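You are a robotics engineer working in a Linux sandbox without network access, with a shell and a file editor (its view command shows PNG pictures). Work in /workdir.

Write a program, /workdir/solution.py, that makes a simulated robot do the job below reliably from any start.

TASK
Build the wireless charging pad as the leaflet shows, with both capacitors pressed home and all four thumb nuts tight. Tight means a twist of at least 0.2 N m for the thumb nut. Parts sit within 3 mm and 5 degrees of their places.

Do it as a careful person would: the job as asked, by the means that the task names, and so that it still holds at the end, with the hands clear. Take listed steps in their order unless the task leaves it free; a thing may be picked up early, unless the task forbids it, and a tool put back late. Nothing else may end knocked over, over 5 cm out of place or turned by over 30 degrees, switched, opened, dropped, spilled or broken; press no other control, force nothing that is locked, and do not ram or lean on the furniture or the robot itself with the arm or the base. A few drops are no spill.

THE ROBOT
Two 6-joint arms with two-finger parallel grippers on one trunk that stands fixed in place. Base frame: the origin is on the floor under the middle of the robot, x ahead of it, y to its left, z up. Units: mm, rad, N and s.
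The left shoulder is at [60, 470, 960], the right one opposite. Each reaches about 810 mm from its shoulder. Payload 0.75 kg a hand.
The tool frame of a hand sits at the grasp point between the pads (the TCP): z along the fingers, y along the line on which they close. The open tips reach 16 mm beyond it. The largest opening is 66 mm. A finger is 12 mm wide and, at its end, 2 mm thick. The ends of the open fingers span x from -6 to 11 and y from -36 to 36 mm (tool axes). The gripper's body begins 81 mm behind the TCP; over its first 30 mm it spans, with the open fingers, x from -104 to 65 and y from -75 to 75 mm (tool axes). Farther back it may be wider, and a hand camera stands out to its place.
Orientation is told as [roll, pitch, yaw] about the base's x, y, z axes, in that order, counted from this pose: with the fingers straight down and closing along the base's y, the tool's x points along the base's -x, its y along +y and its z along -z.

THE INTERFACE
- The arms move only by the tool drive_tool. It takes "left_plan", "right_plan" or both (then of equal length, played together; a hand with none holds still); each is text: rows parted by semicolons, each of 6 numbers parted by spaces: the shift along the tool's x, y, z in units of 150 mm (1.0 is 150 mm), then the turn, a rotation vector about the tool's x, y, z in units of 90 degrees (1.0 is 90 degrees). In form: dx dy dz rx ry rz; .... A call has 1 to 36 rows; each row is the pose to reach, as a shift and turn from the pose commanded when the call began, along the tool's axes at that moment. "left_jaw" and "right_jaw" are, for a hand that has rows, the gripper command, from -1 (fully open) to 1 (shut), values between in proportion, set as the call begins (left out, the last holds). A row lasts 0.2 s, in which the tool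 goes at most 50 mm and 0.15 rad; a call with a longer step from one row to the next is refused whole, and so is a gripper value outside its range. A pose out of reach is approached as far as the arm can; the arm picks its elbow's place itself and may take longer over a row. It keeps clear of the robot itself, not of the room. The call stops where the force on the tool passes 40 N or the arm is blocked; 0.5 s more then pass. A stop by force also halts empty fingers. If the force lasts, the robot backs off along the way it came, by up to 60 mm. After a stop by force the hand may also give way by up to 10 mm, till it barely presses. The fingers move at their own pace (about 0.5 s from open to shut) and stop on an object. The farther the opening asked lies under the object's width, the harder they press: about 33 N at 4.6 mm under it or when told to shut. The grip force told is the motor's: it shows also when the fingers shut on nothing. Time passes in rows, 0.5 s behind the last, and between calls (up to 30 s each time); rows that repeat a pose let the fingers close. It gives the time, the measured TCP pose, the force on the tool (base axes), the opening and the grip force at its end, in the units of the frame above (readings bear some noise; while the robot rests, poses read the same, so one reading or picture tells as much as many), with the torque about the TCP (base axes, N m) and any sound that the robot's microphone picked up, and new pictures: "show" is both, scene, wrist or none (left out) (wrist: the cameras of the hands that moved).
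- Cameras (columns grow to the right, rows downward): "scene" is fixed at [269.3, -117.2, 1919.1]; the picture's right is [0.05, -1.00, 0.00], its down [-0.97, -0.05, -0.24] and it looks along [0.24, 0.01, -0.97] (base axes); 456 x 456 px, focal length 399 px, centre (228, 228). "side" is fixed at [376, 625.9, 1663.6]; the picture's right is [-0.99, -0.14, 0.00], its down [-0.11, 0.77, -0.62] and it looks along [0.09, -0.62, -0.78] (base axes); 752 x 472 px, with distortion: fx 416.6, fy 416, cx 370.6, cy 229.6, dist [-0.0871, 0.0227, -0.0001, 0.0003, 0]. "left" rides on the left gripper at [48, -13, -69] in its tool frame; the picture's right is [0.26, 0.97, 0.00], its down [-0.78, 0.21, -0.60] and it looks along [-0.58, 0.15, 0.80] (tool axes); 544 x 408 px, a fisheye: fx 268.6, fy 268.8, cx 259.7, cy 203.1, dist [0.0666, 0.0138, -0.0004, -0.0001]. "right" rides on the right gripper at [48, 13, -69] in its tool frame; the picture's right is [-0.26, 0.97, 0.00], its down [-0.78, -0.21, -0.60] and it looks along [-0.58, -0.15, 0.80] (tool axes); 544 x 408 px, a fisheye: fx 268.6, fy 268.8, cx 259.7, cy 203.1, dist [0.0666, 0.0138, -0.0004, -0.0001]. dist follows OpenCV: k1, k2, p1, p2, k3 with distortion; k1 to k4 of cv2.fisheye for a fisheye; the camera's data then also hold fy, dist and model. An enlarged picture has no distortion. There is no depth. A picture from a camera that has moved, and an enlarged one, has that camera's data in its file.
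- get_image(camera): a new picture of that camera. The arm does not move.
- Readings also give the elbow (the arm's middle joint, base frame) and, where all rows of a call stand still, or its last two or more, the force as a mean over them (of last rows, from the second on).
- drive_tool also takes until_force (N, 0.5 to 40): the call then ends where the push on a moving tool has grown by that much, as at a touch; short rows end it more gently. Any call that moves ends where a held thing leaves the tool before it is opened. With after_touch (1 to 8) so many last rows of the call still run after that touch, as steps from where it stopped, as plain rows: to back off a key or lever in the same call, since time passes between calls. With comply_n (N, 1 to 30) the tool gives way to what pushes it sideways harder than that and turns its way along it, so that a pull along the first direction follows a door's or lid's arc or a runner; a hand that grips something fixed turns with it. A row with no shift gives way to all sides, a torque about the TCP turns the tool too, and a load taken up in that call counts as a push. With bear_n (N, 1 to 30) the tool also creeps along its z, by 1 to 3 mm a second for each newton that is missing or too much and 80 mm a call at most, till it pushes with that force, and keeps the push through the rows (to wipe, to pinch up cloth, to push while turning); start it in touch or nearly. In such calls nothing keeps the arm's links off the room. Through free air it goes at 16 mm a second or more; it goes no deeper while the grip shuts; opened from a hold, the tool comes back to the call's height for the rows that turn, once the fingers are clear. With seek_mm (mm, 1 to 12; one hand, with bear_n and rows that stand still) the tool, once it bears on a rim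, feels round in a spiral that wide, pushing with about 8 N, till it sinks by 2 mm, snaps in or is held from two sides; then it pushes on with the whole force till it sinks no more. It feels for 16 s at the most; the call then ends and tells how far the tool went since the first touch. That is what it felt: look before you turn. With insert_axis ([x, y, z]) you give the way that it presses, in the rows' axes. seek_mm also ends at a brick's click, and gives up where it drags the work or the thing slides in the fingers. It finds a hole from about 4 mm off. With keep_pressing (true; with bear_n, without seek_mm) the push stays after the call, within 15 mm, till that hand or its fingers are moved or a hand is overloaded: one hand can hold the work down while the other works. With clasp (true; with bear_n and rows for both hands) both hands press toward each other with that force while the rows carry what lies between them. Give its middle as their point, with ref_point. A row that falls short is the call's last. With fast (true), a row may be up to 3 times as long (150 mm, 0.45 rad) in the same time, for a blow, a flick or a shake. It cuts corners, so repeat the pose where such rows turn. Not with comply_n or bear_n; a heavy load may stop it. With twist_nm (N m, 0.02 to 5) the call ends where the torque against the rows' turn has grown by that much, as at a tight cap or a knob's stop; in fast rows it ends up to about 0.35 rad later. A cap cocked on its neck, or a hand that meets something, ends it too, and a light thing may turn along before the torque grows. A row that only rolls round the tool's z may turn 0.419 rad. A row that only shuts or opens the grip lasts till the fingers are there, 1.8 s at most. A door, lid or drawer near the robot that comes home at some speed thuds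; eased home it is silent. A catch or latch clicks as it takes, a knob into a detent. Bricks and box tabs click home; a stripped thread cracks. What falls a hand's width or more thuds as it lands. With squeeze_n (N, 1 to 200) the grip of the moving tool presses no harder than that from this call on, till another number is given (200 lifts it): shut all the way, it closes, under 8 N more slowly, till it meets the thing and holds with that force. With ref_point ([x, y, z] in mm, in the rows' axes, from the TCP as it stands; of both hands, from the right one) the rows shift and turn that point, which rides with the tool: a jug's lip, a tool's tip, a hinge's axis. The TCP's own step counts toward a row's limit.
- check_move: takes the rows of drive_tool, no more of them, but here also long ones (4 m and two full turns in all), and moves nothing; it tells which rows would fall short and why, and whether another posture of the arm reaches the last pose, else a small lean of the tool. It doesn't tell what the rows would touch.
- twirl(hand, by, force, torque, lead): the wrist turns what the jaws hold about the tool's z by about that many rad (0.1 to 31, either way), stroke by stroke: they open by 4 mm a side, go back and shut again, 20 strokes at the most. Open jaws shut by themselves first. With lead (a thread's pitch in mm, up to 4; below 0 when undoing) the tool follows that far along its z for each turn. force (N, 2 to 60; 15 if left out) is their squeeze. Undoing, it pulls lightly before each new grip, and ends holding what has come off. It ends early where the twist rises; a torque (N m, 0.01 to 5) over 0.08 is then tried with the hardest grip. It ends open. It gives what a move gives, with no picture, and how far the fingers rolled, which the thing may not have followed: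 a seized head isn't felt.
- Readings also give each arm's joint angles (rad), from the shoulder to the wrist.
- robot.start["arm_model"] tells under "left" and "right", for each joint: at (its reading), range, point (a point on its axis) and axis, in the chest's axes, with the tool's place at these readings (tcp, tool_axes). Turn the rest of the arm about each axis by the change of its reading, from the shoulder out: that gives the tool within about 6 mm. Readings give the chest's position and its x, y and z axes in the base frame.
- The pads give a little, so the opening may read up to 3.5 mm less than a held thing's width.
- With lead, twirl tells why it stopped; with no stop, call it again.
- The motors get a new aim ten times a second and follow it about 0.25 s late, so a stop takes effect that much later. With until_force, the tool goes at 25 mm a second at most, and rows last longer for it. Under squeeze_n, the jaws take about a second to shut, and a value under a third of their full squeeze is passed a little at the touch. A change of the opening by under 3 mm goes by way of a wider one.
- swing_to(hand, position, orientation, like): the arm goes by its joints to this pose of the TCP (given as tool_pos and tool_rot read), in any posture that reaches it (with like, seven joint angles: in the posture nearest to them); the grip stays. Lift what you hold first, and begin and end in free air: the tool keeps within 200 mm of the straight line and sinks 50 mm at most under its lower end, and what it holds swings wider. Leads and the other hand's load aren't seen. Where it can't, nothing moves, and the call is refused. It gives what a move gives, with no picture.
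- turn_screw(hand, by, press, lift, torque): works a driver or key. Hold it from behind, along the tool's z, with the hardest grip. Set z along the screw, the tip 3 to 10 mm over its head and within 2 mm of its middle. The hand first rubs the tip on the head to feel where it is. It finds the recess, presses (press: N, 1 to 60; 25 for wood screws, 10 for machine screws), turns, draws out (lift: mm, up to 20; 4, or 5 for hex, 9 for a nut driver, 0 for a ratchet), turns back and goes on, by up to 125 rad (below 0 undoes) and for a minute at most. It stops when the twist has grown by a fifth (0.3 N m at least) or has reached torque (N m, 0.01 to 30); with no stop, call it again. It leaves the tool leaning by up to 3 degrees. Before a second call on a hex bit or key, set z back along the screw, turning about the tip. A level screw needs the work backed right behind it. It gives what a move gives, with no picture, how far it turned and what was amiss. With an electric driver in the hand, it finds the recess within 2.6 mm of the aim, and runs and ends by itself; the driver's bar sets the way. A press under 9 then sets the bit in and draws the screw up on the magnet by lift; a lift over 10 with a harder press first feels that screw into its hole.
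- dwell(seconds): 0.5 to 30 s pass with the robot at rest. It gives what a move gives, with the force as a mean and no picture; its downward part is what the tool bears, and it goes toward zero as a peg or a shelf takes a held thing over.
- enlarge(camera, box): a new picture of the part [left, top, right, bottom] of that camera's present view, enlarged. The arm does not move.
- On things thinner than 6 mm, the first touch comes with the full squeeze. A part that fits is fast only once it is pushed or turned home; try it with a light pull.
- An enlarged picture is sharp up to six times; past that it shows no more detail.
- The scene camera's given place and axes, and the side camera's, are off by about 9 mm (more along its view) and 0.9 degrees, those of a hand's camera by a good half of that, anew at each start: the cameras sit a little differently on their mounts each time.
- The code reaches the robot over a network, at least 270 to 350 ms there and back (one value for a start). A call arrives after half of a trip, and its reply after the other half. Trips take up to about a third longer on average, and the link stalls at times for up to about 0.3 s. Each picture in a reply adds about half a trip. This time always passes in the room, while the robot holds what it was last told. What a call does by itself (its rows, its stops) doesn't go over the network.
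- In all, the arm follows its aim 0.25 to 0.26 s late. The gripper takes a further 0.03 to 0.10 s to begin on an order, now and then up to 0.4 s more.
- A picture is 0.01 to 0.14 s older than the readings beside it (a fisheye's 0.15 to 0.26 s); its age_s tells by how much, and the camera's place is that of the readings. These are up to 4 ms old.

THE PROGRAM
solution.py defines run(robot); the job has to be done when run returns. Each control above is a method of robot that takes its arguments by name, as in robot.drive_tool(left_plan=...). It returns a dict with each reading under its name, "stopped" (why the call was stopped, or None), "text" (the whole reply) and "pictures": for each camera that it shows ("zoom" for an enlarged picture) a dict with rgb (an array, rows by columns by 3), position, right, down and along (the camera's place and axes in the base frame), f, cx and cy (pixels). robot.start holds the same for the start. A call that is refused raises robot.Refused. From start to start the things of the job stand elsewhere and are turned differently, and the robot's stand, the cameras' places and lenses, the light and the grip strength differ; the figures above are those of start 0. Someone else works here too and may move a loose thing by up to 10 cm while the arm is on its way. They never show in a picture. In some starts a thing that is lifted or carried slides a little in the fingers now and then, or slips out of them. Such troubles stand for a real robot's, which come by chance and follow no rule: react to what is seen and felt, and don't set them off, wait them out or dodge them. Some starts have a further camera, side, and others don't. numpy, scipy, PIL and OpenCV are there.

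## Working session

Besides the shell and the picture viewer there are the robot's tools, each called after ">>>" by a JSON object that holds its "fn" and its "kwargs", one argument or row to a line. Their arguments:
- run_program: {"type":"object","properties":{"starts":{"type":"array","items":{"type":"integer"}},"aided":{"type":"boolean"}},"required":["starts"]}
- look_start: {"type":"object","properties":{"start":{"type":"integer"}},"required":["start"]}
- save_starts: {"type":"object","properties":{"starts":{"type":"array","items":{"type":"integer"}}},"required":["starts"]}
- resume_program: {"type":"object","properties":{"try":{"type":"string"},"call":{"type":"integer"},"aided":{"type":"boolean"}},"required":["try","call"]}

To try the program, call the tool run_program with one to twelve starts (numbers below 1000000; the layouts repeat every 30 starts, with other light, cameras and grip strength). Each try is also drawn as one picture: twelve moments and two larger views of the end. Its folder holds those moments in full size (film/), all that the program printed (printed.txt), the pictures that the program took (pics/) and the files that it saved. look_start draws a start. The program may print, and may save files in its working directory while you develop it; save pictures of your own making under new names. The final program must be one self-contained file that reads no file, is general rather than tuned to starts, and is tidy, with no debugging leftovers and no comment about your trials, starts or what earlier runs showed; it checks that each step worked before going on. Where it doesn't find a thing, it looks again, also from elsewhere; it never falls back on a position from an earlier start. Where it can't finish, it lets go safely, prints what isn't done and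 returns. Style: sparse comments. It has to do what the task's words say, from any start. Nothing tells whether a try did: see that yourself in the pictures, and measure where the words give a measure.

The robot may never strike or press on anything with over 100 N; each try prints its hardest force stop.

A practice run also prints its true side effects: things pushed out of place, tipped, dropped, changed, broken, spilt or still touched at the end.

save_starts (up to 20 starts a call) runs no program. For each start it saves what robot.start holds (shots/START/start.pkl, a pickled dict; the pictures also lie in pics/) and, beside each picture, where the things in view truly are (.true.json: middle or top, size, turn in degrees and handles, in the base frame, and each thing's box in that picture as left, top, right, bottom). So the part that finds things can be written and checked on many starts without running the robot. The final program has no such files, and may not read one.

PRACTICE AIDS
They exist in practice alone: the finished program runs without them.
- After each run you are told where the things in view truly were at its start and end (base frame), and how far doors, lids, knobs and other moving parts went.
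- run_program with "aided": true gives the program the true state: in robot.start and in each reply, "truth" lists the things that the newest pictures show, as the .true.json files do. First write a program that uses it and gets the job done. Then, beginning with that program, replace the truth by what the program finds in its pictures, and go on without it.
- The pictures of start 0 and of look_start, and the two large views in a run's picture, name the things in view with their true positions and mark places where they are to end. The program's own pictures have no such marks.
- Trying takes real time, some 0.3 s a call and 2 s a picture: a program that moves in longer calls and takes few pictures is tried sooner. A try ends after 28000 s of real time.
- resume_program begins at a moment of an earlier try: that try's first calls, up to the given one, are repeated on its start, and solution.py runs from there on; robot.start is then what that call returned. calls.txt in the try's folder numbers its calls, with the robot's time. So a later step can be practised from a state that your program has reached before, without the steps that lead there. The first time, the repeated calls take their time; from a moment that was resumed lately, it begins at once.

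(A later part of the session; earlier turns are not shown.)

```bash
cd /workdir && cat src/70_work.py
```

```text
# ---------------------------------------------------------------- the job

LOOK_HEIGHT, HOVER = 45., 4.
SLIP_ANGLES = [[0], [-6, -3], [3, 6], range(-24, -8, 3), range(9, 25, 3)]


class Grip:
    """A part in a hand: the hold in which it was taken, its pose in the tool's frame, and by how much the camera misjudges that."""

    def __init__(self, part, hold, held):
        self.arm, self.part, self.hold, self.held = hold.arm, part, hold, held
        self.skew, self.seen = np.eye(4), False

    def tool_for(self, T):
        return T @ inv(self.held)

    def lost(self):
        return self.arm.width < self.hold.width - 6

    def learn_skew(self, fit, eye):
        """While the part still rests, its height and pitch are better known than they can be seen."""
        tool, spread = self.arm.tool, np.array([.3, .003] if self.part.flat else [.6, .012])
        sight, pitch = np.r_[unit(apply(tool, PINCH) - eye), 0, 0, 0], np.r_[0, 0, 0, tool[:3, 1]]
        doubt = np.linalg.inv(fit.weight) + np.outer(sight, sight) + np.outer(pitch, pitch) * 1e-4
        known = np.array([np.r_[UP, 0, 0, 0], pitch])
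        miss = known @ difference(self.hold.part, fit.pose)
        if abs(miss[0]) < 3 and abs(miss[1]) < .055:
            step = doubt @ known.T @ np.linalg.solve(known @ doubt @ known.T + np.diag(spread ** 2), miss)
            self.skew = inv(tool) @ nudged(fit.pose, step) @ inv(fit.pose) @ tool
            log('skew', miss * (1, 57.3), step * K)


class Target:
    """Where a seat truly lies, about the place at which it is seen, going by the tries that missed it."""

    SPOTS = grid(steps_to(2.7, .3), steps_to(2.7, .3), [0])

    def __init__(self, slack):
        self.slack, self.odds = slack, np.exp(-(self.SPOTS ** 2).sum(1) / .8)

    def missed_at(self, miss):
        self.odds *= np.clip(np.linalg.norm(self.SPOTS[:, :2] - miss[:2], axis=1) / self.slack - .35, .1, 1)

    def best(self):
        distances = np.linalg.norm(self.SPOTS - self.SPOTS[:, None], axis=2)
        return self.SPOTS[(np.exp(-(distances / self.slack) ** 2) @ self.odds).argmax()]


class Job(Scout):
    def __init__(self, robot):
        super().__init__(robot)
        self.grip, self.shaken = None, False

    def reach_for(self, arm, tool, opening):
        for _ in range(3):
            arm.home_in(raised(tool, 22), 22, jaw=opening)
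            if gap(arm.tool, tool) < 1.3:
                break
        arm.sink(arm.tool[2, 3] - tool[2, 3])
        if arm.tool[2, 3] - tool[2, 3] > 1.3:
            arm.sink(min(arm.tool[2, 3] - tool[2, 3], 3))
        log('reached', difference(arm.tool, tool) * K)
        if not alike(arm.tool, tool, 5., .06):
            raise Trouble('the fingers met something')

    def close_on(self, arm, width, squeeze=200, **options):
        arm.set_jaws(0., squeeze_n=squeeze, **options)
        log('shut', arm.width, 'of', width, arm.reply[arm.side + '_grip_force'])
        if not -3.2 < arm.width - width < 1.5:
            raise Trouble('the jaws did not close on what was meant')

    def let_go(self, arm, opening):
        arm.relax()
        arm.load, self.grip = 0., None
        arm.set_jaws(opening)
        arm.rise(55, look=True)
        return view_from(arm)

    def side_view(self, arm, part, tool):
        """A look at the part from well aside of where the camera is with the tool in that pose; at a lying capacitor, from one end."""
        point = part.pose[:3, 3]
        poses = np.array([looking_at(arm, point, 175, turn, high=0.) for turn in steps_to(2.1, .3)])
        sights = unit((np.array([tool, *poses]) @ arm.mount)[:, :3, 3] - point)
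        roll = np.abs(arm.joints_for(poses)[:, 5] - arm.joints_for(tool)[5])
        end_on = np.minimum(np.abs(sights[1:] @ part.pose[:3, 2]), .5) * (part.kind is CAPACITOR)
        return self.look_from(arm, poses[(strain(arm, poses) + 12 * np.maximum(sights[1:] @ sights[0], .78) + .3 * roll - 16 * end_on).argmin()])

    def approach(self, part, hold):
        """Looks at a part from over its grasp. False if the grasp has to be planned anew."""
        arm, before, over = hold.arm, part.pose, within_reach(hold.arm.side, raised(hold.tool, LOOK_HEIGHT))
        plain = part.flat and (part.kind is not CAPACITOR or abs(before[2, 2]) > .9)
        views = [] if plain else [self.side_view(arm, part, over)]
        if not self.refit(part, [self.visit(arm, over, jaw=66.)] + views):
            return False
        after = part.kind.nearest(part.pose, before)
        hold.part, hold.tool = (after @ inv(before) @ T for T in (hold.part, hold.tool))
        return alike(after, before, 3., .1)

    def take(self, part, hold):
        """False if the part turned over as the jaws closed."""
        arm = hold.arm
        part.misses.append(hold.tool)
        self.reach_for(arm, hold.tool, hold.opening)
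        held = inv(arm.tool) @ hold.part
        held[1, 3] = (inv(hold.tool) @ hold.part)[1, 3]
        self.close_on(arm, hold.width, look=True)
        self.grip, arm.clicked = Grip(part, hold, held), False
        if self.fit_held(resting=True) < part.kind.sure - .06 * len(part.misses):
            self.find_again(part, [self.let_go(arm, hold.opening)])
            return False
        part.misses.pop()
        arm.load = part.kind.weight
        arm.rise(LOOK_HEIGHT)
        self.check_grip()
        return True

    def check_grip(self):
        grip = self.grip
        if grip.lost():
            raise Trouble('a %s slipped out of the hand' % grip.part.kind.name)
        grip.part.pose = grip.arm.tool @ grip.held

    def fit_held(self, resting=False):
        """Sees how the part sits in the hand, and tells how well that suits the picture."""
        self.check_grip()
        grip = self.grip
        arm, part, kind, seen = grip.arm, grip.part, grip.part.kind, inv(grip.skew) @ grip.held
        tool, view, guess = arm.tool, view_from(arm).among(self.bench.shapes(part, BACKDROP, STAND)), arm.tool @ seen
        axes, spin = np.kron(np.eye(2), tool[:3, :3]), np.r_[0, 0, 0, guess[:3, 2]] * .06 * (kind.round or kind is COIL)
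        prior = np.linalg.inv(axes @ np.diag([1.2, .3, 1.2, .008, .05, .008]) ** 2 @ axes.T + np.outer(spin, spin))
        fit = Fit([view], kind.shape, guess, prior, 4., doubtful=True)
        to_beat = fit.support + .12
        for angles in SLIP_ANGLES if fit.support < .72 else ():
            slips = [difference(tool @ shifted(about(PINCH - 4 * UP, rot_y(a * DEG)), (x, 0, z)) @ seen, guess)
                     for x, z, a in grid(steps_to(7.5, 1.5), steps_to(7.5, 1.5), angles)]
            other = Fit([view], kind.shape, roughly(view, kind.shape, guess, slips), prior, 5., doubtful=True)
            if other.support > to_beat:
                fit, to_beat = other, other.support + .03
        still = Fit([view], kind.shape, guess, prior * 400, 3., doubtful=True)
        shift = np.linalg.norm(view.project(apply(fit.pose, kind.shape.points)) - view.project(apply(guess, kind.shape.points)), axis=1)
        changed = resting or not grip.seen or np.mean(shift ** 2) > 1.2 and fit.support > still.support + .12
        log('held %.2f/%.2f' % (fit.support, still.support), fit.count, 'px %.1f' % np.mean(shift ** 2) ** .5, 'NEW' if changed else '', difference(inv(tool) @ fit.pose, seen) * K, 'w %.1f' % arm.width)
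        snap('held', fit, kind, guess, [view], tool=tool)
        if changed and fit.support > .35:
            if resting:
                grip.learn_skew(fit, view.eye)
            grip.held, grip.seen = grip.skew @ inv(tool) @ fit.pose, True
            part.pose = tool @ grip.held
        return fit.support

    def hold_at(self, places, prices=0.):
        """The best way to bring the held part to one of some places, or None."""
        grip = self.grip
        ways = Ways([grip.arm], self.bench.relief(grip.part), grip.part.kind, places, inv(grip.held)[None], np.array([grip.hold.width]))
        costs = ways.cost[:, 0, 0] + prices
        return ways.hold(costs.argmin(), 0, 0) if costs.min(initial=NEVER) < NEVER else None

    def set_down(self, hold):
        grip = self.grip
        arm, part = grip.arm, grip.part
        self.visit(arm, raised(grip.tool_for(hold.part), 28), grip)
        self.fit_held()
        goal = grip.tool_for(hold.part)
        arm.home_in(raised(goal, 6), 6)
        arm.sink(arm.tool[2, 3] - goal[2, 3] + 2)
        log('down', difference(arm.tool, goal) * K)
        part.pose, part.misses = shifted(hold.part, (arm.tool - goal)[:3, 3] * (1, 1, 0)), []
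        part.flat = part.flat or not alike(hold.part, grip.hold.part, 3., .1)
        self.refit(part, [self.let_go(arm, hold.opening)])

    def set_aside(self):
        """Sets the held part down wherever there is room, or else where it was."""
        arm, part = self.grip.arm, self.grip.part
        spots = [lambda p, easy=easy: stretch(arm, p, easy) + np.linalg.norm(p - part.pose[:3, 3], axis=1) / 250 for easy in (400., 520.)]
        self.set_down(self.hold_at(*parking_places(self.bench.relief(part), self.bench.surfaces(), part.kind, spots, 5)) or self.grip.hold)

    def sight_seat(self, seat):
        """From the newest picture: the tool's pose for the held part in its seat."""
        self.fit_held()
        return self.grip.tool_for(self.fit_base(view_from(self.grip.arm)) @ seat)

    def line_up(self, seat, offset):
        """Brings the held part just over its seat."""
        arm, kind = self.grip.arm, self.grip.part.kind
        goal = self.sight_seat(seat)
        for attempt in range(4):
            arm.home_in(shifted(goal, offset + UP * (kind.entry + HOVER)), min(kind.entry, 12) + HOVER, look=True)
            goal = self.sight_seat(seat)
            miss = difference(arm.tool, shifted(goal, offset))
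            log('lined up', offset[:2], miss * K)
            if norm(miss[:2]) + abs(miss[5]) * kind.shape.radius * (not kind.round) < kind.slack + .1 * attempt and norm(miss[3:5]) < .03:
                break
        return goal

    def lower(self, goal):
        """Lowers the held part step by step. Tells whether it went in, and how far off it was as it met the seat."""
        arm, kind = self.grip.arm, self.grip.part.kind
        aimed = height = arm.tool[2, 3] - goal[2, 3]
        step, give, miss = height - kind.entry + 4.5, 2.5, difference(arm.tool, goal)
        while True:
            arm.sink(step)
            aimed, height = aimed - step, arm.tool[2, 3] - goal[2, 3]
            log('lower', aimed, difference(arm.tool, goal) * K, np.array(arm.reply[arm.side + '_wrist_force']))
            if height - aimed > give or aimed < kind.stop - 1 and height < kind.stop + .8:
                return height < kind.stop + 2, miss
            step, give = min(max(aimed - kind.stop + 1.5, 2.), 6. if height > kind.entry - 18 else 14.), 5.

    def press_home(self, goal):
        """As lower, for a capacitor: pushes it harder and harder till it clicks."""
        arm = self.grip.arm
        arm.sink(arm.tool[2, 3] - goal[2, 3] - 3.5)
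        miss = difference(arm.tool, goal)
        for _ in range(7):
            log('press', difference(arm.tool, goal) * K, np.array(arm.reply[arm.side + '_wrist_force']))
            if not arm.clicked:
                arm.push_harder(-2.5 * UP)
        return arm.clicked or arm.tool[2, 3] - goal[2, 3] < 2, miss

    def seat(self, hold, seat):
        """Puts the held part in its seat and looks whether it is."""
        grip, bench = self.grip, self.bench
        arm, part, kind = grip.arm, grip.part, grip.part.kind
        turned, target = seat @ kind.nearest(np.eye(4), inv(bench.base @ seat) @ hold.part), Target(kind.slack)
        self.visit(arm, raised(grip.tool_for(bench.base @ turned), kind.entry + HOVER + 25), grip)
        for _ in range(6):
            goal = self.line_up(turned, target.best())
            entered, miss = self.press_home(goal) if kind is CAPACITOR else self.lower(goal)
            if entered and not arm.clicked:
                arm.drive([arm.aim], look=True)
                goal = self.sight_seat(turned)
                log('in', difference(part.pose, goal @ grip.held) * K)
                entered = sits(kind, part.pose, goal @ grip.held, 3.5)
            if entered:
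                part.pose, part.flat = arm.tool @ grip.held, False
                return self.inspect(part, self.let_go(arm, hold.opening))
            target.missed_at(miss)
            arm.rise(goal[2, 3] + kind.entry + HOVER + 18 - arm.tool[2, 3], look=True)
        bench.misses.append(goal)
        self.set_aside()

    def inspect(self, part, view):
        views = [view, self.side_view(view.arm, part, view.arm.tool)]
        if not self.seen_in_seat(part, views, part.kind.sure):
            self.find_again(part, views)

    def carry(self, part, take, leave, seat=None):
        log('carry', part.kind.name, show(take), '->', show(leave), 'seat' if seat is not None else 'stop')
        if not (self.approach(part, take) and self.take(part, take)):
            return
        if not alike(self.grip.tool_for(leave.part), leave.tool, 3., .07):
            leave = self.hold_at([leave.part])
        if leave is None:
            self.set_aside()
        elif seat is None:
            self.set_down(leave)
        else:
            self.seat(leave, seat)

    def make_room(self, part):
        """Moves the nearest neighbour of a part that can't be taken."""
        bench = self.bench
        if self.refit(part, self.look_round(part.pose[:3, 3])) and bench.next_carry(self.arms, part.kind)[1] is None:
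            near = [(Shape([rod('unknown', 0, 0, (120, 0), (120, 30))], 100.), flat(*part.pose[:2, 3], BENCH))]
            for other in sorted(bench.loose(), key=lambda other: gap(other.pose, part.pose))[1:4]:
                take, leave = bench.carry_aside(self.arms, other, near)
                if take and gap(other.pose, part.pose) < 90 + other.kind.shape.radius:
                    return self.carry(other, take, leave)
            raise Trouble('a %s is out of reach' % part.kind.name)

    def recover(self):
        """After a mishap: empties the hand and lifts it."""
        for arm in self.arms:
            grip = self.grip if self.grip and self.grip.arm is arm else None
            holding = grip and not grip.lost() and not arm.clicked
            if grip and not holding:
                self.grip, arm.load, grip.part.pose = None, 0., arm.tool @ grip.held
            if not arm.parked:
                if not holding:
                    arm.set_jaws(min(arm.width + 10, 66.))
                arm.rise(70 if arm.tool[2, 3] < BENCH + 170 else 0)
            if not arm.synced:
                arm.sync()
            if holding:
                self.set_aside()
            elif grip:
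                self.find_again(grip.part)
        if self.bench.lost:
            self.find_base_again()

    def persist(self, done, step, tries, what):
        """Repeats a step until its work is done."""
        for left in range(tries, -1, -1):
            try:
                if self.shaken:
                    self.recover()
                    self.shaken = False
                if done():
                    return
                if overdue(self): break  # dev
                checkpoint(self)
                if left:
                    step()
            except (Trouble, self.robot.Refused, ValueError, np.linalg.LinAlgError) as trouble:
                log('TROUBLE', trouble if isinstance(trouble, Trouble) else traceback.format_exc())
                self.shaken = True
        raise Trouble(what)

    def clear_lane(self, goal):
        bench = self.bench
        lane = bench.lane_to(goal)
        for part in bench.in_the_way(lane, 6):
            take, leave = bench.carry_aside(self.arms, part, lane)
            if take:
                return self.carry(part, take, leave)
        self.make_room(part)

    def slide_base(self, goal):
        """Slides the base over the bench by its post."""
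        bench, grasps, width = self.bench, POST_GRASPS, 20.
        room, _ = crowding(bench.relief(), bench.base @ grasps, np.full(len(grasps), width + 10))
        costs = np.array([room + strain(arm, bench.base @ grasps) + strain(arm, goal @ grasps) for arm in self.arms])
        which, best = np.unravel_index(costs.argmin(), costs.shape)
        arm, grasp = self.arms[which], grasps[best]
        log('slide', arm.side, costs.min(), difference(goal, bench.base) * K)
        if costs.min() >= NEVER:
            raise Trouble('the base is out of reach')
        base = self.fit_base(self.visit(arm, raised(bench.base @ grasp, LOOK_HEIGHT), jaw=66.))
        self.reach_for(arm, base @ grasp, width + 16)
        held, shift = inv(arm.tool) @ base, difference(goal, bench.base)
        self.close_on(arm, width)
        count, lead = int(norm(shift[:3]) / 30) + 2, np.zeros(6)
        for k in [*range(1, count + 1), count]:
            place = nudged(base, shift * k / count) @ inv(held)
            arm.move(nudged(place, lead), 8., push=6 * unit(shift[:3]))
            lead = np.clip(lead + difference(place, arm.tool) * (.8, .8, 0, 0, 0, .5), -25, 25)
            log('sliding', difference(arm.tool, place) * K, lead * K)
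            bench.move_base(level_base(arm.tool @ held))
        self.fit_base(self.let_go(arm, width + 16))

    def mount_next(self, kind):
        bench = self.bench
        slack = [part for part in bench.parts if part.kind is NUT and part.seat is not None and not part.tight]
        if slack:
            return self.tighten(slack[0])
        if not bench.loose(kind):
            return self.search(kind)
        if any(part.kind is not kind for part in bench.on_base()):
            return self.clear_lane(bench.base)
        part, take, leave, seat = bench.next_carry(self.arms, kind)
        if take is None:
            self.make_room(part)
        else:
            self.carry(part, take, leave, seat)

    def sight_nut(self, nut, view):
        """The base as the view shows it, and how high the nut stands over its seat."""
        base = self.fit_base(view)
        seat, view, prior = base @ nut.seat, view.among(self.bench.shapes(nut)), belief(.05, .05, 3, .002, .002, .002)
        fit = Fit([view], NUT.shape, raised(seat, nut.height), prior, 5., doubtful=True)
        if fit.support < .6:
            fit = max((Fit([view], NUT.shape, raised(seat, z), prior, 5., doubtful=True) for z in (0, 3, 6)), key=lambda fit: fit.support)
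        log('nut %.2f' % fit.support, fit.count, 'seen %.2f expected %.2f' % (fit.pose[2, 3] - seat[2, 3], nut.height))
        snap('nut', fit, NUT, seat, [view])
        height = fit.pose[2, 3] - seat[2, 3] if fit.support > .5 else nut.height
        nut.height += min(.2 * (height - nut.height), .1) * (fit.support > .6)
        return base, height

    def clinch(self, nut, arm, poses):
        """Turns the nut with the hardest grip, on past where the twist has risen, so that the jaws slip. Gives the poses gone through."""
        self.close_on(arm, NUT_WIDTH)
        twists, high, k = [0.], [], 0
        while k < len(poses) - 1 and not nut.tight:
            ahead = poses[k + 1:k + (2 if max(twists[-2:]) > .17 else 3)]
            arm.follow(ahead)
            k += len(ahead)
            twists.append(np.dot(arm.reply[arm.side + '_moment'], arm.tool[:3, 2]) / arm.tool[2, 2])
            high += [k] * int(twists[-1] > .22)
            nut.tight = len(high) > 2 and k > high[0] + 5
        log('clinch', k, *['%d' % (100 * v) for v in twists[1:]], 'tight' * nut.tight, 'g %.0f' % arm.reply[arm.side + '_grip_force'], difference(arm.tool, poses[k]) * K)
        return poses[:k + 1]

    def tighten(self, nut):
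        """Runs a nut down with a light grip, stroke by stroke, and clinches it."""
        arm, stroke = self.bench.best_stroke(self.arms, nut)
        pace, opening = 2 if stroke[0][2, 2] < -.99 else 1, NUT_WIDTH + 14
        log('tighten', arm.side, len(stroke), 'lean %.0f' % (np.arccos(min(-stroke[0][2, 2], 1)) / DEG))
        base, _ = self.sight_nut(nut, self.visit(arm, raised(self.bench.base @ stroke[0], LOOK_HEIGHT), jaw=66.))
        self.reach_for(arm, base @ stroke[0], opening)
        for _ in range(4 + 8 * STEPS_A_TURN // len(stroke)):
            poses = [raised(T, -2 * PITCH * k / STEPS_A_TURN) for k, T in enumerate(base @ stroke)]
            if nut.height > .5:
                poses = poses[:int((nut.height - .25) / PITCH * STEPS_A_TURN)]
                nut.height -= PITCH * (len(poses) - 1) / STEPS_A_TURN
                arm.follow(poses[:1] * 3 + poses[::pace] + poses[-1:], jaw=NUT_WIDTH - 2.6, fast=True)
                log('spun', len(poses), difference(arm.tool, poses[-1]) * K, 'g %.0f' % arm.reply[arm.side + '_grip_force'])
            else:
                poses, nut.height = self.clinch(nut, arm, poses), 0.
            if nut.tight:
                break
            arm.follow(poses[-1:] * 2 + poses[::-1 - pace] + poses[:1], jaw=opening, fast=True, look=True)
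            base, _ = self.sight_nut(nut, view_from(arm))
        clinched, nut.tight = nut.tight, False
        nut.tight = self.sight_nut(nut, self.let_go(arm, opening))[1] < 1.5 and clinched

    def build(self):
        bench = self.bench
        if not bench.fixtures:  # dev
            self.persist(lambda: all(arm.synced for arm in self.arms), lambda: [arm.sync() for arm in self.arms], 3, 'the arms do not move')
        self.persist(lambda: bench.fixtures, self.get_bearings, 4, 'the base and the trays were not found')
        goal = bench.work_place()
        if not any(part.seat is not None for part in bench.parts):  # dev
            self.persist(lambda: not bench.in_the_way(bench.lane_to(goal), 6), lambda: self.clear_lane(goal), 20, 'there is no room for the base')
            self.persist(lambda: gap(bench.base, goal) < 12, lambda: self.slide_base(goal), 5, 'the base could not be drawn within reach')
        for kind in stages(self):
            self.persist(lambda: bench.complete(kind), lambda: self.mount_next(kind), 10 + 8 * len(kind.seats), 'not every %s is fitted' % kind.name)

    def withdraw(self):
        """Leaves the hands empty and clear of the work."""
        for _ in range(3):
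            try:
                if self.shaken:
                    self.recover()
                for arm in self.arms:
                    self.park(arm)
                return
            except (Trouble, self.robot.Refused) as trouble:
                log('TROUBLE', trouble)
                self.shaken, self.bench.lost = True, False
        print('Not done: the hands could not be withdrawn.')


def run(robot):
    job = resume(robot) or Job(Spy(robot))
    watch(job)
    try:
        job.build()
    except Trouble as trouble:
        print('Not done: %s.' % trouble)
    checkpoint(job)
    job.withdraw()
    log('END')
```

```bash
cd /workdir && cat src/dev.py
```

```text
import pickle, time, sys, os, traceback
np.set_printoptions(precision=2, suppress=True, linewidth=200)


class Spy:
    """Development wrapper: logs each call with its reply, pictures apart."""
    def __init__(self, robot):
        self.tag = None; self.r = robot; self.start = robot.start; self.Refused = robot.Refused; self.n = 0
        self.f = open('log.pkl', 'wb'); self.keep('start', {}, robot.start); self.t0 = time.time(); self.tag = None
    def keep(self, name, kw, r):
        r = dict(r); P = {}
        for k, p in (r.get('pictures') or {}).items():
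            P[k] = dict(p); P[k]['rgb'] = cv2.imencode('.jpg', p['rgb'][:, :, ::-1], [1, 97, cv2.IMWRITE_JPEG_SAMPLING_FACTOR, cv2.IMWRITE_JPEG_SAMPLING_FACTOR_444])[1]
        r['pictures'] = P
        pickle.dump(dict(n=self.n, name=name, kw=kw, r=r, tag=getattr(self, 'tag', None)), self.f); self.f.flush()
    def __getattr__(self, name):
        def call(**kw):
            r = getattr(self.r, name)(**kw); self.n += 1; self.keep(name, kw, r)
            if r.get('heard'): log('HEARD', r['heard'])
            return r
        return call


def load_log(path):
    out = []
    with open(path, 'rb') as f:
        while True:
            try: e = pickle.load(f)
            except Exception: return out
            out.append(e)


def pic_of(e, k):
    p = dict(e['r']['pictures'][k]); p['rgb'] = cv2.imdecode(p['rgb'], 1)[:, :, ::-1].copy(); return p


K = np.array([1, 1, 1, 57.3, 57.3, 57.3]); JOB = None; OUT = None; RESUME = None; LAST = None; STAGES = None; CAP = 1e9
def watch(job):
    global JOB, OUT
    JOB = job; OUT = open('out.txt', 'w', buffering=1); os.makedirs('snaps', exist_ok=True)
def fmt(v):
    if isinstance(v, np.ndarray): return '[' + ' '.join('%.1f' % x for x in v.ravel()) + ']'
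    return '%.2f' % v if isinstance(v, float) else str(v)
def log(*a):
    if JOB: print('%d t%.0f' % (JOB.robot.n, max(x.reply['time'] for x in JOB.arms)), *map(fmt, a), file=OUT)
def where(T): return '(%.0f,%.0f,%.0f t%.0f)' % (*T[:3, 3], tilt_of(T) / DEG)
def show(h):
    return '%s%s w%.0f l%.0f q%.2f g%.0f' % (h.arm.side[0], where(h.part), h.width, np.arccos(-h.tool[2, 2]) / DEG, h.arm.joints_for(h.tool)[2], (h.opening - h.width) / 2)
def pack(v):
    d = dict(v.__dict__); d.pop('arm', None); d['rgb'] = cv2.imencode('.jpg', v.rgb, [1, 98, cv2.IMWRITE_JPEG_SAMPLING_FACTOR, cv2.IMWRITE_JPEG_SAMPLING_FACTOR_444])[1]
    names = {id(getattr(x, 'shape', x)): k for k, x in NAMED().items()}
    d['others'] = [(names.get(id(s), ('fingers', abs(s.solids[0][1][1, 0, 1]) * 2)), T) for s, T in v.others]; return d
def snap(name, fit, kind, guess, views, **extra):
    if not JOB: return
    if views:
        with open('snaps/ctx.pkl', 'ab') as f: pickle.dump(dict(name=name, n=JOB.robot.n, kind=kind and kind.name, guess=guess, pose=fit.pose, support=fit.support, views=[pack(v) for v in views], **extra), f)
    if not fit.outlines: return
    o = fit.outlines[0]; v = o.view; im = np.uint8(255 * (np.clip(v.rgb * v.gain, 0, 255) / 255.) ** .8)[:, :, ::-1]
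    im = cv2.resize(im, None, fx=2, fy=2, interpolation=cv2.INTER_CUBIC); px = v.project(apply(fit.pose, o.points)); e, _ = o.errors(fit.pose)
    for p, m, x in zip(px, o.merit, e):
        cv2.circle(im, tuple(np.round(((p + .5) * 2 - .5) * 8).astype(int)), 6, (0, 255, 0) if m > 0 and abs(x) < .8 else (0, 200, 255) if m > 0 else (255, 0, 255), -1, cv2.LINE_AA, 3)
    if name != 'base':
        c = (px.min(0) + px.max(0)); h = max(int((px.max(0) - px.min(0)).max()) + 30, 90); im = cv2.getRectSubPix(im, (2 * h, 2 * h), tuple(map(float, c)))
    JOB.snaps = getattr(JOB, 'snaps', 0) + 1
    cv2.imwrite('snaps/%04d_%s_%d.jpg' % (JOB.robot.n, name, JOB.snaps), im, [1, 88])
class Pk(pickle.Pickler):
    def persistent_id(s, o):
        if isinstance(o, Spy): return 'robot'
        if isinstance(o, (Shape, Kind)):
            for k, v in NAMED().items():
                if v is o: return k
class Uk(pickle.Unpickler):
    def persistent_load(s, k): return s.robot if k == 'robot' else NAMED()[k]
def NAMED():
    return {'BASE': BASE, 'T0': TRAYS[0], 'T1': TRAYS[1], 'TABLE': TABLE, 'FLOOR': FLOOR, 'BACKDROP': BACKDROP, 'HANDLE': HANDLE, 'STAND': STAND, **{k.name: k for k in LEAFLET_ORDER}}
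def state_of(job):
    arms = [{k: v for k, v in a.__dict__.items() if k not in ('robot', 'reply', 'picture', 'fingers')} for a in job.arms]
    return dict(arms=arms, base=job.bench.base, fixtures=job.bench.fixtures, parts=[p.__dict__ for p in job.bench.parts], n=job.robot.n,
                extra={k: v for k, v in job.__dict__.items() if k not in ('robot', 'arms', 'bench', 'grip')})
def checkpoint(job):
    with open('snaps/state%04d.pkl' % job.robot.n, 'wb') as f: Pk(f).dump(state_of(job))
    log('CHECKPOINT')
def restore(job, path):
    u = Uk(open(path, 'rb')); u.robot = job.robot; s = u.load()
    for a, d in zip(job.arms, s['arms']): a.__dict__.update(d)
    job.bench.base, job.bench.fixtures = s['base'], s['fixtures']; job.bench.parts = []; job.__dict__.update(s['extra'])
    for d in s['parts']: p = Part(None, None); p.__dict__.update(d); job.bench.parts.append(p)
    job.robot.n = s['n']; return job
def resume(robot):
    if RESUME and robot.start['time'] > 0: return restore(Job(Spy(robot)), RESUME)
def stages(job):
    if not STAGES: return LEAFLET_ORDER
    return STAGES(int(os.getcwd().split('start')[-1]))
def overdue(job): return max(x.reply['time'] for x in job.arms) > CAP
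```

```bash
cd /workdir && for s in 43 47 54 55 56 58; do echo "== $s"; grep -E "TROUBLE|slide |tighten|carry |HEARD" runs/024_start$s/out.txt | sed -E 's/-0\.0/0/g' | cut -c1-130 | awk '{k=$3; if (k=="carry" && ($4=="ferrite"||$4=="coil")) next; print}' | head -48; done
```

```text
== 43
32 t121 carry spacer r(445,-44,760 t0) w16 l12 q0.98 g9 -> r(487,-124,765 t0) w16 l12 q1.15 g9 stop
67 t233 slide left 2.45 [-135.8 -11.6 0.0 0 0 0.0]
81 t269 slide left 0.28 [8.8 10.5 0.0 0 0 -1.8]
91 t296 slide left 0.24 [-14.2 -13.1 0.0 0 0 -0.8]
101 t320 slide left 0.24 [20.0 14.0 0.0 0 0 0.7]
111 t344 slide left 0.29 [-15.5 -8.7 0.0 0 0 -0.3]
312 t949 carry capacitor l(573,429,767 t4) w42 l4 q1.10 g9 -> l(409,128,761 t0) w42 l0 q1.24 g9 stop
326 t994 carry capacitor r(411,129,761 t0) w20 l37 q0.56 g9 -> r(543,-46,773 t0) w20 l38 q0.75 g9 seat
341 t1046 HEARD snap
345 t1059 carry capacitor l(730,382,758 t76) w42 l37 q0.83 g9 -> l(475,320,755 t90) w42 l23 q1.68 g9 stop
358 t1102 carry capacitor l(474,320,754 t90) w42 l45 q0.93 g9 -> l(481,386,766 t0) w42 l45 q0.92 g9 stop
371 t1145 carry capacitor l(481,387,766 t0) w20 l30 q1.11 g9 -> l(541,73,773 t0) w20 l30 q0.78 g9 seat
386 t1188 HEARD snap
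390 t1201 carry spacer r(400,-149,760 t0) w16 l0 q1.36 g9 -> r(353,-63,771 t0) w16 l0 q1.16 g9 seat
413 t1265 carry spacer r(488,-124,765 t0) w16 l18 q1.27 g9 -> r(494,-60,771 t0) w16 l18 q0.98 g9 seat
444 t1348 carry spacer r(486,-125,765 t0) w16 l18 q1.28 g9 -> r(495,-62,771 t0) w16 l18 q0.96 g9 seat
474 t1425 carry spacer r(658,-434,760 t0) w16 l24 q1.11 g9 -> r(351,82,771 t0) w16 l24 q0.93 g9 seat
493 t1474 carry spacer r(488,-124,765 t0) w16 l12 q1.15 g9 -> r(495,-61,771 t0) w16 l12 q0.80 g9 seat
515 t1527 carry spacer r(572,-105,765 t0) w16 l36 q1.07 g9 -> r(491,87,771 t0) w16 l36 q0.52 g9 seat
536 t1579 carry cover r(641,-228,759 t0) w50 l24 q0.83 g8 -> r(423,11,791 t0) w50 l24 q0.81 g8 seat
562 t1649 carry thumb nut r(400,-357,747 t0) w25 l0 q1.87 g9 -> r(354,-65,802 t0) w25 l0 q1.16 g9 seat
578 t1696 tighten right 41 lean 0
651 t1863 carry thumb nut r(458,-216,752 t0) w25 l15 q1.61 g9 -> r(495,-61,802 t0) w25 l15 q0.88 g9 seat
672 t1922 tighten right 16 lean 18
742 t2135 carry thumb nut r(431,-274,755 t7) w25 l16 q1.78 g9 -> r(350,82,802 t0) w25 l23 q0.87 g9 seat
750 t2163 TROUBLE the right arm did not arrive
758 t2184 carry thumb nut r(559,-311,752 t0) w25 l22 q1.45 g9 -> r(350,82,802 t0) w25 l23 q0.87 g9 seat
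769 t2214 carry thumb nut r(560,-309,752 t0) w25 l22 q1.44 g9 -> r(350,82,802 t0) w25 l23 q0.87 g9 seat
780 t2245 carry thumb nut r(560,-307,752 t0) w25 l22 q1.44 g9 -> r(350,82,802 t0) w25 l23 q0.87 g9 seat
791 t2275 carry thumb nut r(559,-305,752 t0) w25 l22 q1.44 g9 -> r(350,82,802 t0) w25 l23 q0.87 g9 seat
802 t2306 carry thumb nut r(559,-304,752 t0) w25 l22 q1.43 g9 -> r(350,82,802 t0) w25 l23 q0.87 g9 seat
813 t2335 carry thumb nut r(561,-304,753 t0) w25 l22 q1.43 g9 -> r(350,82,802 t0) w25 l23 q0.87 g9 seat
824 t2365 carry thumb nut r(563,-304,752 t0) w25 l22 q1.41 g9 -> r(350,82,802 t0) w25 l23 q0.87 g9 seat
835 t2394 carry thumb nut r(565,-301,753 t1) w25 l22 q1.40 g9 -> r(350,82,802 t0) w25 l23 q0.87 g9 seat
846 t2424 carry thumb nut r(567,-298,753 t1) w25 l22 q1.38 g9 -> r(350,82,802 t0) w25 l23 q0.87 g9 seat
857 t2453 carry thumb nut r(570,-295,753 t1) w25 l22 q1.40 g9 -> r(350,82,802 t0) w25 l23 q0.87 g9 seat
868 t2482 carry thumb nut r(572,-291,753 t1) w25 l22 q1.34 g9 -> r(350,82,802 t0) w25 l23 q0.87 g9 seat
879 t2512 carry thumb nut r(574,-286,753 t1) w25 l22 q1.26 g9 -> r(350,82,802 t0) w25 l23 q0.87 g9 seat
885 t2531 TROUBLE the base is not where it was
890 t2545 TROUBLE stopped in row 2 (right hand): the held thing left the tool; the commanded pose is now the measured one
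898 t2573 TROUBLE the base was not found
901 t2583 TROUBLE the base was not found
904 t2594 TROUBLE the base was not found
907 t2606 TROUBLE the base was not found
910 t2617 TROUBLE the base was not found
913 t2628 TROUBLE the base was not found
916 t2638 TROUBLE the base was not found
919 t2649 TROUBLE the base was not found
== 47
32 t121 carry thumb nut r(390,-28,747 t0) w25 l8 q1.00 g9 -> r(437,-122,752 t0) w25 l8 q1.27 g9 stop
38 t151 TROUBLE stopped in row 15 (right hand): the held thing left the tool; the commanded pose is now the measured one
44 t169 carry thumb nut l(369,49,747 t0) w25 l0 q1.04 g9 -> l(473,256,752 t0) w25 l0 q1.37 g9 stop
57 t210 slide left 0.28 [-104.5 -21.3 0 0 0.0 0]
179 t562 carry capacitor l(650,551,759 t2) w20 l15 q0.70 g9 -> l(521,134,773 t0) w20 l15 q0.95 g9 seat
196 t616 HEARD snap
200 t629 carry capacitor l(741,459,761 t0) w20 l38 q0.73 g9 -> l(532,15,773 t0) w20 l38 q0.71 g9 seat
230 t709 HEARD snap
234 t721 carry spacer r(400,-202,765 t0) w16 l0 q1.53 g9 -> r(344,-17,771 t0) w16 l0 q0.95 g9 seat
256 t781 carry spacer l(373,179,760 t0) w16 l0 q1.56 g9 -> l(331,131,771 t0) w16 l0 q1.53 g9 seat
277 t838 carry spacer l(349,-79,760 t0) w16 l18 q0.80 g9 -> l(470,143,771 t0) w16 l18 q1.40 g9 seat
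296 t886 carry spacer r(479,-112,765 t0) w16 l24 q1.37 g9 -> r(483,-3,771 t0) w16 l24 q0.89 g9 seat
317 t942 carry cover r(591,-178,759 t0) w16 l30 q0.77 g9 -> r(407,64,791 t0) w16 l30 q0.82 g9 seat
337 t998 carry thumb nut l(472,257,752 t0) w25 l0 q1.38 g9 -> l(470,144,802 t0) w25 l0 q1.01 g9 seat
355 t1050 tighten left 41 lean 0
386 t1167 carry thumb nut r(353,-304,747 t0) w25 l0 q1.95 g9 -> r(343,-17,802 t0) w25 l0 q0.94 g9 seat
405 t1226 tighten right 41 lean 0
438 t1340 carry thumb nut r(454,-362,747 t0) w25 l22 q1.71 g9 -> r(483,-3,802 t0) w25 l23 q0.84 g9 seat
470 t1429 carry thumb nut l(385,12,802 t0) w25 l7 q0.94 g9 -> l(329,131,802 t0) w25 l8 q1.65 g9 seat
485 t1472 tighten left 41 lean 0
531 t1644 carry thumb nut r(449,-100,752 t0) w25 l23 q1.32 g9 -> r(482,-2,802 t0) w25 l23 q0.86 g9 seat
550 t1707 tighten right 14 lean 30
723 t2083 tighten right 14 lean 30
1010 t2574 tighten right 15 lean 27
1015 t2590 TROUBLE the fingers met something
1017 t2594 tighten right 15 lean 27
1286 t3067 tighten right 15 lean 21
1291 t3083 TROUBLE the fingers met something
1293 t3088 tighten right 15 lean 21
1298 t3103 TROUBLE the fingers met something
1300 t3108 tighten right 15 lean 21
1305 t3123 TROUBLE the fingers met something
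1307 t3128 tighten right 15 lean 21
1312 t3143 TROUBLE the fingers met something
1314 t3148 tighten right 15 lean 21
1319 t3163 TROUBLE the fingers met something
1321 t3167 tighten right 15 lean 21
1590 t3641 tighten right 29 lean 3
== 54
32 t120 carry spacer l(327,62,760 t0) w16 l0 q1.26 g9 -> l(416,273,765 t0) w16 l0 q1.66 g9 stop
57 t206 slide right 0.74 [-93.0 10.9 0.1 0.0 0.0 0.0]
91 t303 TROUBLE stopped in row 15 (left hand): the held thing left the tool; the commanded pose is now the measured one
239 t760 carry capacitor l(359,454,761 t0) w20 l22 q1.80 g9 -> l(513,58,773 t0) w20 l23 q0.77 g9 seat
252 t800 HEARD snap
256 t814 carry capacitor l(312,302,764 t11) w20 l12 q1.95 g9 -> l(308,-111,761 t0) w20 l23 q0.82 g9 stop
268 t854 carry capacitor r(309,-110,761 t0) w20 l22 q1.16 g9 -> r(508,-62,773 t0) w20 l23 q0.88 g9 seat
285 t904 HEARD snap
289 t918 carry spacer r(299,-397,760 t0) w16 l0 q2.28 g9 -> r(318,-67,771 t0) w16 l0 q1.31 g9 seat
314 t987 carry spacer l(415,274,765 t0) w16 l6 q1.76 g9 -> l(464,75,771 t0) w16 l6 q0.90 g9 seat
352 t1090 carry spacer r(321,-337,760 t0) w16 l6 q2.17 g9 -> r(457,-73,771 t0) w16 l6 q0.93 g9 seat
379 t1168 carry spacer r(383,-153,765 t0) w16 l18 q1.71 g9 -> r(324,80,771 t0) w16 l18 q0.88 g9 seat
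403 t1226 carry cover r(544,-274,759 t0) w16 l12 q1.15 g9 -> r(391,2,791 t0) w16 l12 q0.91 g9 seat
421 t1272 carry thumb nut r(302,-214,747 t0) w25 l0 q1.89 g9 -> r(318,-68,802 t0) w25 l0 q1.30 g9 seat
438 t1322 tighten right 41 lean 0
469 t1434 carry thumb nut r(418,-334,752 t0) w25 l8 q1.88 g9 -> r(458,-74,802 t0) w25 l8 q0.95 g9 seat
487 t1486 tighten right 41 lean 0
541 t1627 carry thumb nut r(588,-448,747 t0) w25 l15 q1.33 g9 -> r(324,79,802 t0) w25 l15 q0.79 g9 seat
555 t1666 carry thumb nut r(590,-449,748 t0) w25 l15 q1.33 g9 -> r(324,79,802 t0) w25 l15 q0.79 g9 seat
589 t1765 carry thumb nut l(420,-48,802 t0) w25 l22 q0.83 g9 -> l(463,73,802 t0) w25 l23 q1.26 g9 seat
604 t1809 tighten left 41 lean 0
649 t1942 carry thumb nut r(458,-529,747 t0) w25 l15 q1.43 g9 -> r(324,80,802 t0) w25 l15 q0.81 g9 seat
656 t1969 TROUBLE stopped in row 14 (right hand): the held thing left the tool; the commanded pose is now the measured one
662 t1986 carry thumb nut r(400,-367,752 t0) w25 l15 q1.65 g9 -> r(324,80,802 t0) w25 l15 q0.81 g9 seat
679 t2039 tighten left 41 lean 0
894 t2435 tighten left 41 lean 0
1186 t2915 tighten left 41 lean 0
1479 t3396 tighten left 41 lean 0
1783 t3894 tighten left 41 lean 0
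== 55
32 t121 carry thumb nut l(394,45,747 t0) w25 l0 q0.91 g9 -> l(450,265,752 t0) w25 l0 q1.49 g9 stop
44 t167 carry spacer l(355,170,760 t0) w16 l0 q1.59 g9 -> l(408,253,765 t0) w16 l0 q1.64 g9 stop
66 t225 slide left 0.41 [-117.7 -25.9 0.0 0 0.0 0]
124 t403 TROUBLE a ferrite bar slipped out of the hand
251 t790 carry capacitor l(568,533,761 t0) w20 l15 q1.13 g9 -> l(522,124,773 t0) w20 l15 q0.88 g9 seat
264 t829 HEARD snap
268 t841 carry capacitor l(362,451,763 t28) w20 l23 q1.97 g9 -> l(524,3,773 t0) w20 l38 q0.71 g9 seat
270 t851 carry capacitor l(362,449,764 t32) w42 l23 q2.14 g9 -> l(420,343,766 t0) w42 l38 q1.18 g9 stop
274 t870 TROUBLE stopped in row 14 (left hand): the force on the tool passed its limit at 41 N (the readings are from after the st
277 t876 carry capacitor l(362,450,764 t33) w42 l24 q2.16 g9 -> l(420,343,766 t0) w42 l38 q1.18 g9 stop
282 t898 carry capacitor l(347,443,761 t90) w20 l23 q1.84 g9 -> l(348,-83,761 t90) w20 l23 q0.86 g9 stop
295 t940 carry capacitor r(350,-84,761 t90) w20 l0 q1.32 g9 -> r(426,-407,761 t90) w20 l0 q1.81 g9 stop
311 t1000 carry capacitor r(426,-409,761 t90) w20 l0 q1.81 g9 -> r(348,-209,761 t90) w20 l0 q1.76 g9 stop
316 t1023 carry capacitor r(426,-409,761 t90) w20 l45 q1.06 g9 -> r(524,3,773 t0) w20 l45 q0.68 g9 seat
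321 t1046 carry capacitor r(426,-409,761 t90) w20 l0 q1.81 g9 -> r(348,-209,761 t90) w20 l0 q1.76 g9 stop
326 t1068 carry capacitor r(426,-409,761 t90) w20 l45 q1.06 g9 -> r(524,3,773 t0) w20 l45 q0.68 g9 seat
331 t1092 carry capacitor r(426,-409,761 t90) w20 l0 q1.81 g9 -> r(348,-209,761 t90) w20 l0 q1.76 g9 stop
336 t1114 carry capacitor r(426,-409,760 t90) w20 l45 q1.06 g9 -> r(524,3,773 t0) w20 l45 q0.68 g9 seat
341 t1137 carry capacitor r(426,-409,761 t90) w20 l0 q1.81 g9 -> r(348,-209,761 t90) w20 l0 q1.76 g9 stop
346 t1160 carry capacitor r(426,-409,760 t90) w20 l45 q1.06 g9 -> r(524,3,773 t0) w20 l45 q0.68 g9 seat
351 t1183 carry capacitor r(426,-409,761 t90) w20 l0 q1.81 g9 -> r(348,-209,761 t90) w20 l0 q1.76 g9 stop
356 t1206 carry capacitor r(426,-409,761 t90) w20 l45 q1.06 g9 -> r(524,3,773 t0) w20 l45 q0.68 g9 seat
361 t1228 carry capacitor r(426,-409,761 t90) w20 l0 q1.81 g9 -> r(348,-209,761 t90) w20 l0 q1.76 g9 stop
366 t1251 carry capacitor r(426,-409,761 t90) w20 l45 q1.06 g9 -> r(524,3,773 t0) w20 l45 q0.68 g9 seat
371 t1274 carry capacitor r(426,-409,760 t90) w20 l0 q1.81 g9 -> r(348,-209,761 t90) w20 l0 q1.76 g9 stop
376 t1297 carry capacitor r(426,-409,761 t90) w20 l45 q1.06 g9 -> r(524,3,773 t0) w20 l45 q0.68 g9 seat
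381 t1320 carry capacitor r(426,-409,761 t90) w20 l0 q1.81 g9 -> r(348,-209,761 t90) w20 l0 q1.76 g9 stop
386 t1342 carry capacitor r(426,-409,761 t90) w20 l45 q1.06 g9 -> r(524,3,773 t0) w20 l45 q0.68 g9 seat
391 t1365 carry capacitor r(426,-409,761 t90) w20 l0 q1.81 g9 -> r(348,-209,761 t90) w20 l0 q1.76 g9 stop
396 t1388 carry capacitor r(426,-409,761 t90) w20 l45 q1.06 g9 -> r(524,3,773 t0) w20 l45 q0.68 g9 seat
401 t1410 carry capacitor r(426,-409,761 t90) w20 l0 q1.81 g9 -> r(348,-209,761 t90) w20 l0 q1.76 g9 stop
406 t1433 carry capacitor r(426,-409,761 t90) w20 l45 q1.06 g9 -> r(524,3,773 t0) w20 l45 q0.68 g9 seat
== 56
32 t123 carry thumb nut l(421,97,747 t0) w25 l0 q1.07 g9 -> l(420,191,747 t0) w25 l0 q1.43 g9 stop
44 t168 carry thumb nut r(426,-11,747 t0) w25 l15 q0.97 g9 -> r(408,-79,747 t0) w25 l15 q1.36 g9 stop
56 t205 carry thumb nut l(446,46,747 t0) w25 l7 q0.88 g9 -> l(516,263,752 t0) w25 l8 q1.34 g9 stop
68 t242 slide left 1.49 [-146.4 -6.5 0.0 0 0.0 0]
82 t276 slide left 0.04 [15.3 15.2 0.0 0 0.0 4.1]
272 t876 carry capacitor l(693,530,761 t0) w20 l45 q1.02 g9 -> l(565,22,773 t0) w20 l45 q0.56 g9 seat
285 t916 HEARD snap
289 t928 carry capacitor l(669,439,758 t83) w42 l16 q0.83 g9 -> l(480,389,755 t90) w42 l8 q1.65 g9 stop
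303 t972 carry capacitor l(480,390,755 t90) w42 l45 q0.98 g9 -> l(480,323,766 t0) w42 l45 q1.02 g9 stop
315 t1011 carry capacitor l(478,322,766 t0) w20 l22 q1.09 g9 -> l(559,142,773 t0) w20 l23 q0.86 g9 seat
327 t1049 HEARD snap
331 t1062 carry spacer r(460,-299,765 t0) w16 l6 q1.63 g9 -> r(375,1,771 t0) w16 l6 q0.89 g9 seat
353 t1121 carry spacer r(536,-104,765 t0) w16 l30 q1.16 g9 -> r(516,5,771 t0) w16 l30 q0.83 g9 seat
386 t1212 carry spacer r(464,-189,765 t0) w16 l30 q0.96 g9 -> r(516,4,771 t0) w16 l30 q0.85 g9 seat
408 t1272 carry spacer r(575,-352,760 t0) w16 l36 q0.96 g9 -> r(368,145,771 t0) w16 l36 q0.73 g9 seat
433 t1336 carry spacer l(494,-120,765 t0) w16 l42 q0.48 g9 -> l(507,153,771 t0) w16 l42 q1.14 g9 seat
469 t1433 carry cover r(646,-177,759 t0) w50 l48 q1.06 g8 -> r(442,77,791 t0) w50 l48 q0.50 g8 seat
488 t1490 carry thumb nut l(518,262,752 t0) w25 l0 q1.18 g9 -> l(368,146,802 t0) w25 l0 q1.46 g9 seat
506 t1546 tighten left 41 lean 0
600 t1734 carry thumb nut r(408,-78,747 t0) w25 l8 q1.21 g9 -> r(375,1,802 t0) w25 l8 q0.92 g9 seat
617 t1785 tighten left 41 lean 0
716 t1990 carry thumb nut l(421,192,747 t0) w25 l8 q1.52 g9 -> l(510,153,802 t0) w25 l8 q1.03 g9 seat
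722 t2006 TROUBLE stopped in row 7 (left hand): the held thing left the tool; the commanded pose is now the measured one
728 t2023 carry thumb nut l(412,192,747 t0) w25 l8 q1.55 g9 -> l(510,153,802 t0) w25 l8 q1.03 g9 seat
742 t2064 tighten left 41 lean 0
777 t2198 carry thumb nut r(622,-61,752 t0) w25 l37 q0.71 g5 -> r(515,5,802 t0) w25 l38 q0.99 g9 seat
795 t2253 tighten left 12 lean 36
== 58
32 t122 carry thumb nut l(424,163,747 t0) w25 l0 q1.31 g9 -> l(512,270,752 t0) w25 l0 q1.22 g9 stop
44 t166 carry spacer l(457,10,760 t0) w16 l18 q0.89 g9 -> l(488,324,765 t0) w16 l18 q1.71 g9 stop
55 t197 slide left 1.13 [-147.8 -25.9 0 0.0 0.0 0.0]
229 t720 carry capacitor l(673,208,761 t0) w20 l45 q0.90 g9 -> l(547,4,773 t0) w20 l45 q0.64 g9 seat
297 t885 HEARD snap
301 t898 carry capacitor l(764,299,754 t118) w42 l43 q0.53 g9 -> l(422,186,750 t90) w42 l15 q1.37 g9 stop
321 t985 carry capacitor l(764,299,754 t117) w42 l42 q0.60 g9 -> l(476,402,755 t90) w42 l15 q1.37 g9 stop
339 t1052 carry capacitor l(473,402,755 t90) w42 l45 q1.94 g9 -> l(422,186,761 t0) w42 l45 q0.99 g9 stop
352 t1101 carry capacitor l(475,402,755 t90) w42 l45 q1.91 g5 -> l(404,276,761 t0) w42 l45 q1.91 g9 stop
366 t1144 carry capacitor l(407,277,761 t0) w20 l15 q1.48 g9 -> l(535,127,773 t0) w20 l15 q0.86 g9 seat
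377 t1177 HEARD snap
381 t1190 carry spacer r(425,-305,760 t0) w16 l0 q1.69 g9 -> r(355,-21,771 t0) w16 l0 q0.94 g9 seat
403 t1251 carry spacer l(489,324,765 t0) w16 l0 q1.44 g9 -> l(483,137,771 t0) w16 l0 q0.92 g9 seat
437 t1348 carry spacer l(476,372,765 t0) w16 l6 q1.45 g9 -> l(486,138,771 t0) w16 l6 q0.90 g9 seat
475 t1455 carry spacer l(475,371,765 t0) w16 l12 q1.76 g9 -> l(484,137,771 t0) w16 l12 q1.20 g9 seat
507 t1540 carry spacer l(478,372,765 t0) w16 l6 q1.45 g9 -> l(486,137,771 t0) w16 l6 q0.94 g9 seat
544 t1647 carry spacer l(474,371,765 t0) w16 l18 q1.23 g9 -> l(484,137,771 t0) w16 l18 q0.94 g9 seat
583 t1757 carry spacer r(395,-126,760 t0) w16 l24 q1.65 g9 -> r(494,-11,771 t0) w16 l24 q0.87 g9 seat
620 t1854 carry spacer r(401,-178,760 t0) w16 l30 q1.32 g9 -> r(344,124,771 t0) w16 l30 q0.81 g9 seat
660 t1960 carry cover r(644,-175,759 t0) w50 l36 q0.88 g8 -> r(418,60,791 t0) w50 l36 q0.63 g8 seat
679 t2013 carry thumb nut l(512,270,752 t0) w25 l0 q1.22 g9 -> l(484,138,802 t0) w25 l0 q0.90 g9 seat
695 t2060 tighten left 41 lean 0
716 t2164 TROUBLE stopped in row 19 (left hand): the held thing left the tool; the commanded pose is now the measured one
719 t2170 tighten left 41 lean 0
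733 t2200 carry thumb nut r(405,-264,747 t0) w25 l0 q1.68 g9 -> r(352,-15,802 t0) w25 l0 q0.90 g9 seat
750 t2252 tighten right 41 lean 0
793 t2375 carry thumb nut r(562,-365,747 t0) w25 l22 q1.50 g9 -> r(496,-7,802 t0) w25 l23 q0.79 g9 seat
825 t2466 carry thumb nut r(458,-191,752 t0) w25 l22 q1.04 g9 -> r(496,-7,802 t0) w25 l23 q0.80 g9 seat
842 t2517 tighten right 14 lean 33
938 t2779 carry thumb nut r(555,-180,752 t0) w25 l30 q1.27 g9 -> r(342,124,802 t0) w25 l30 q0.82 g9 seat
960 t2834 tighten left 41 lean 0
```

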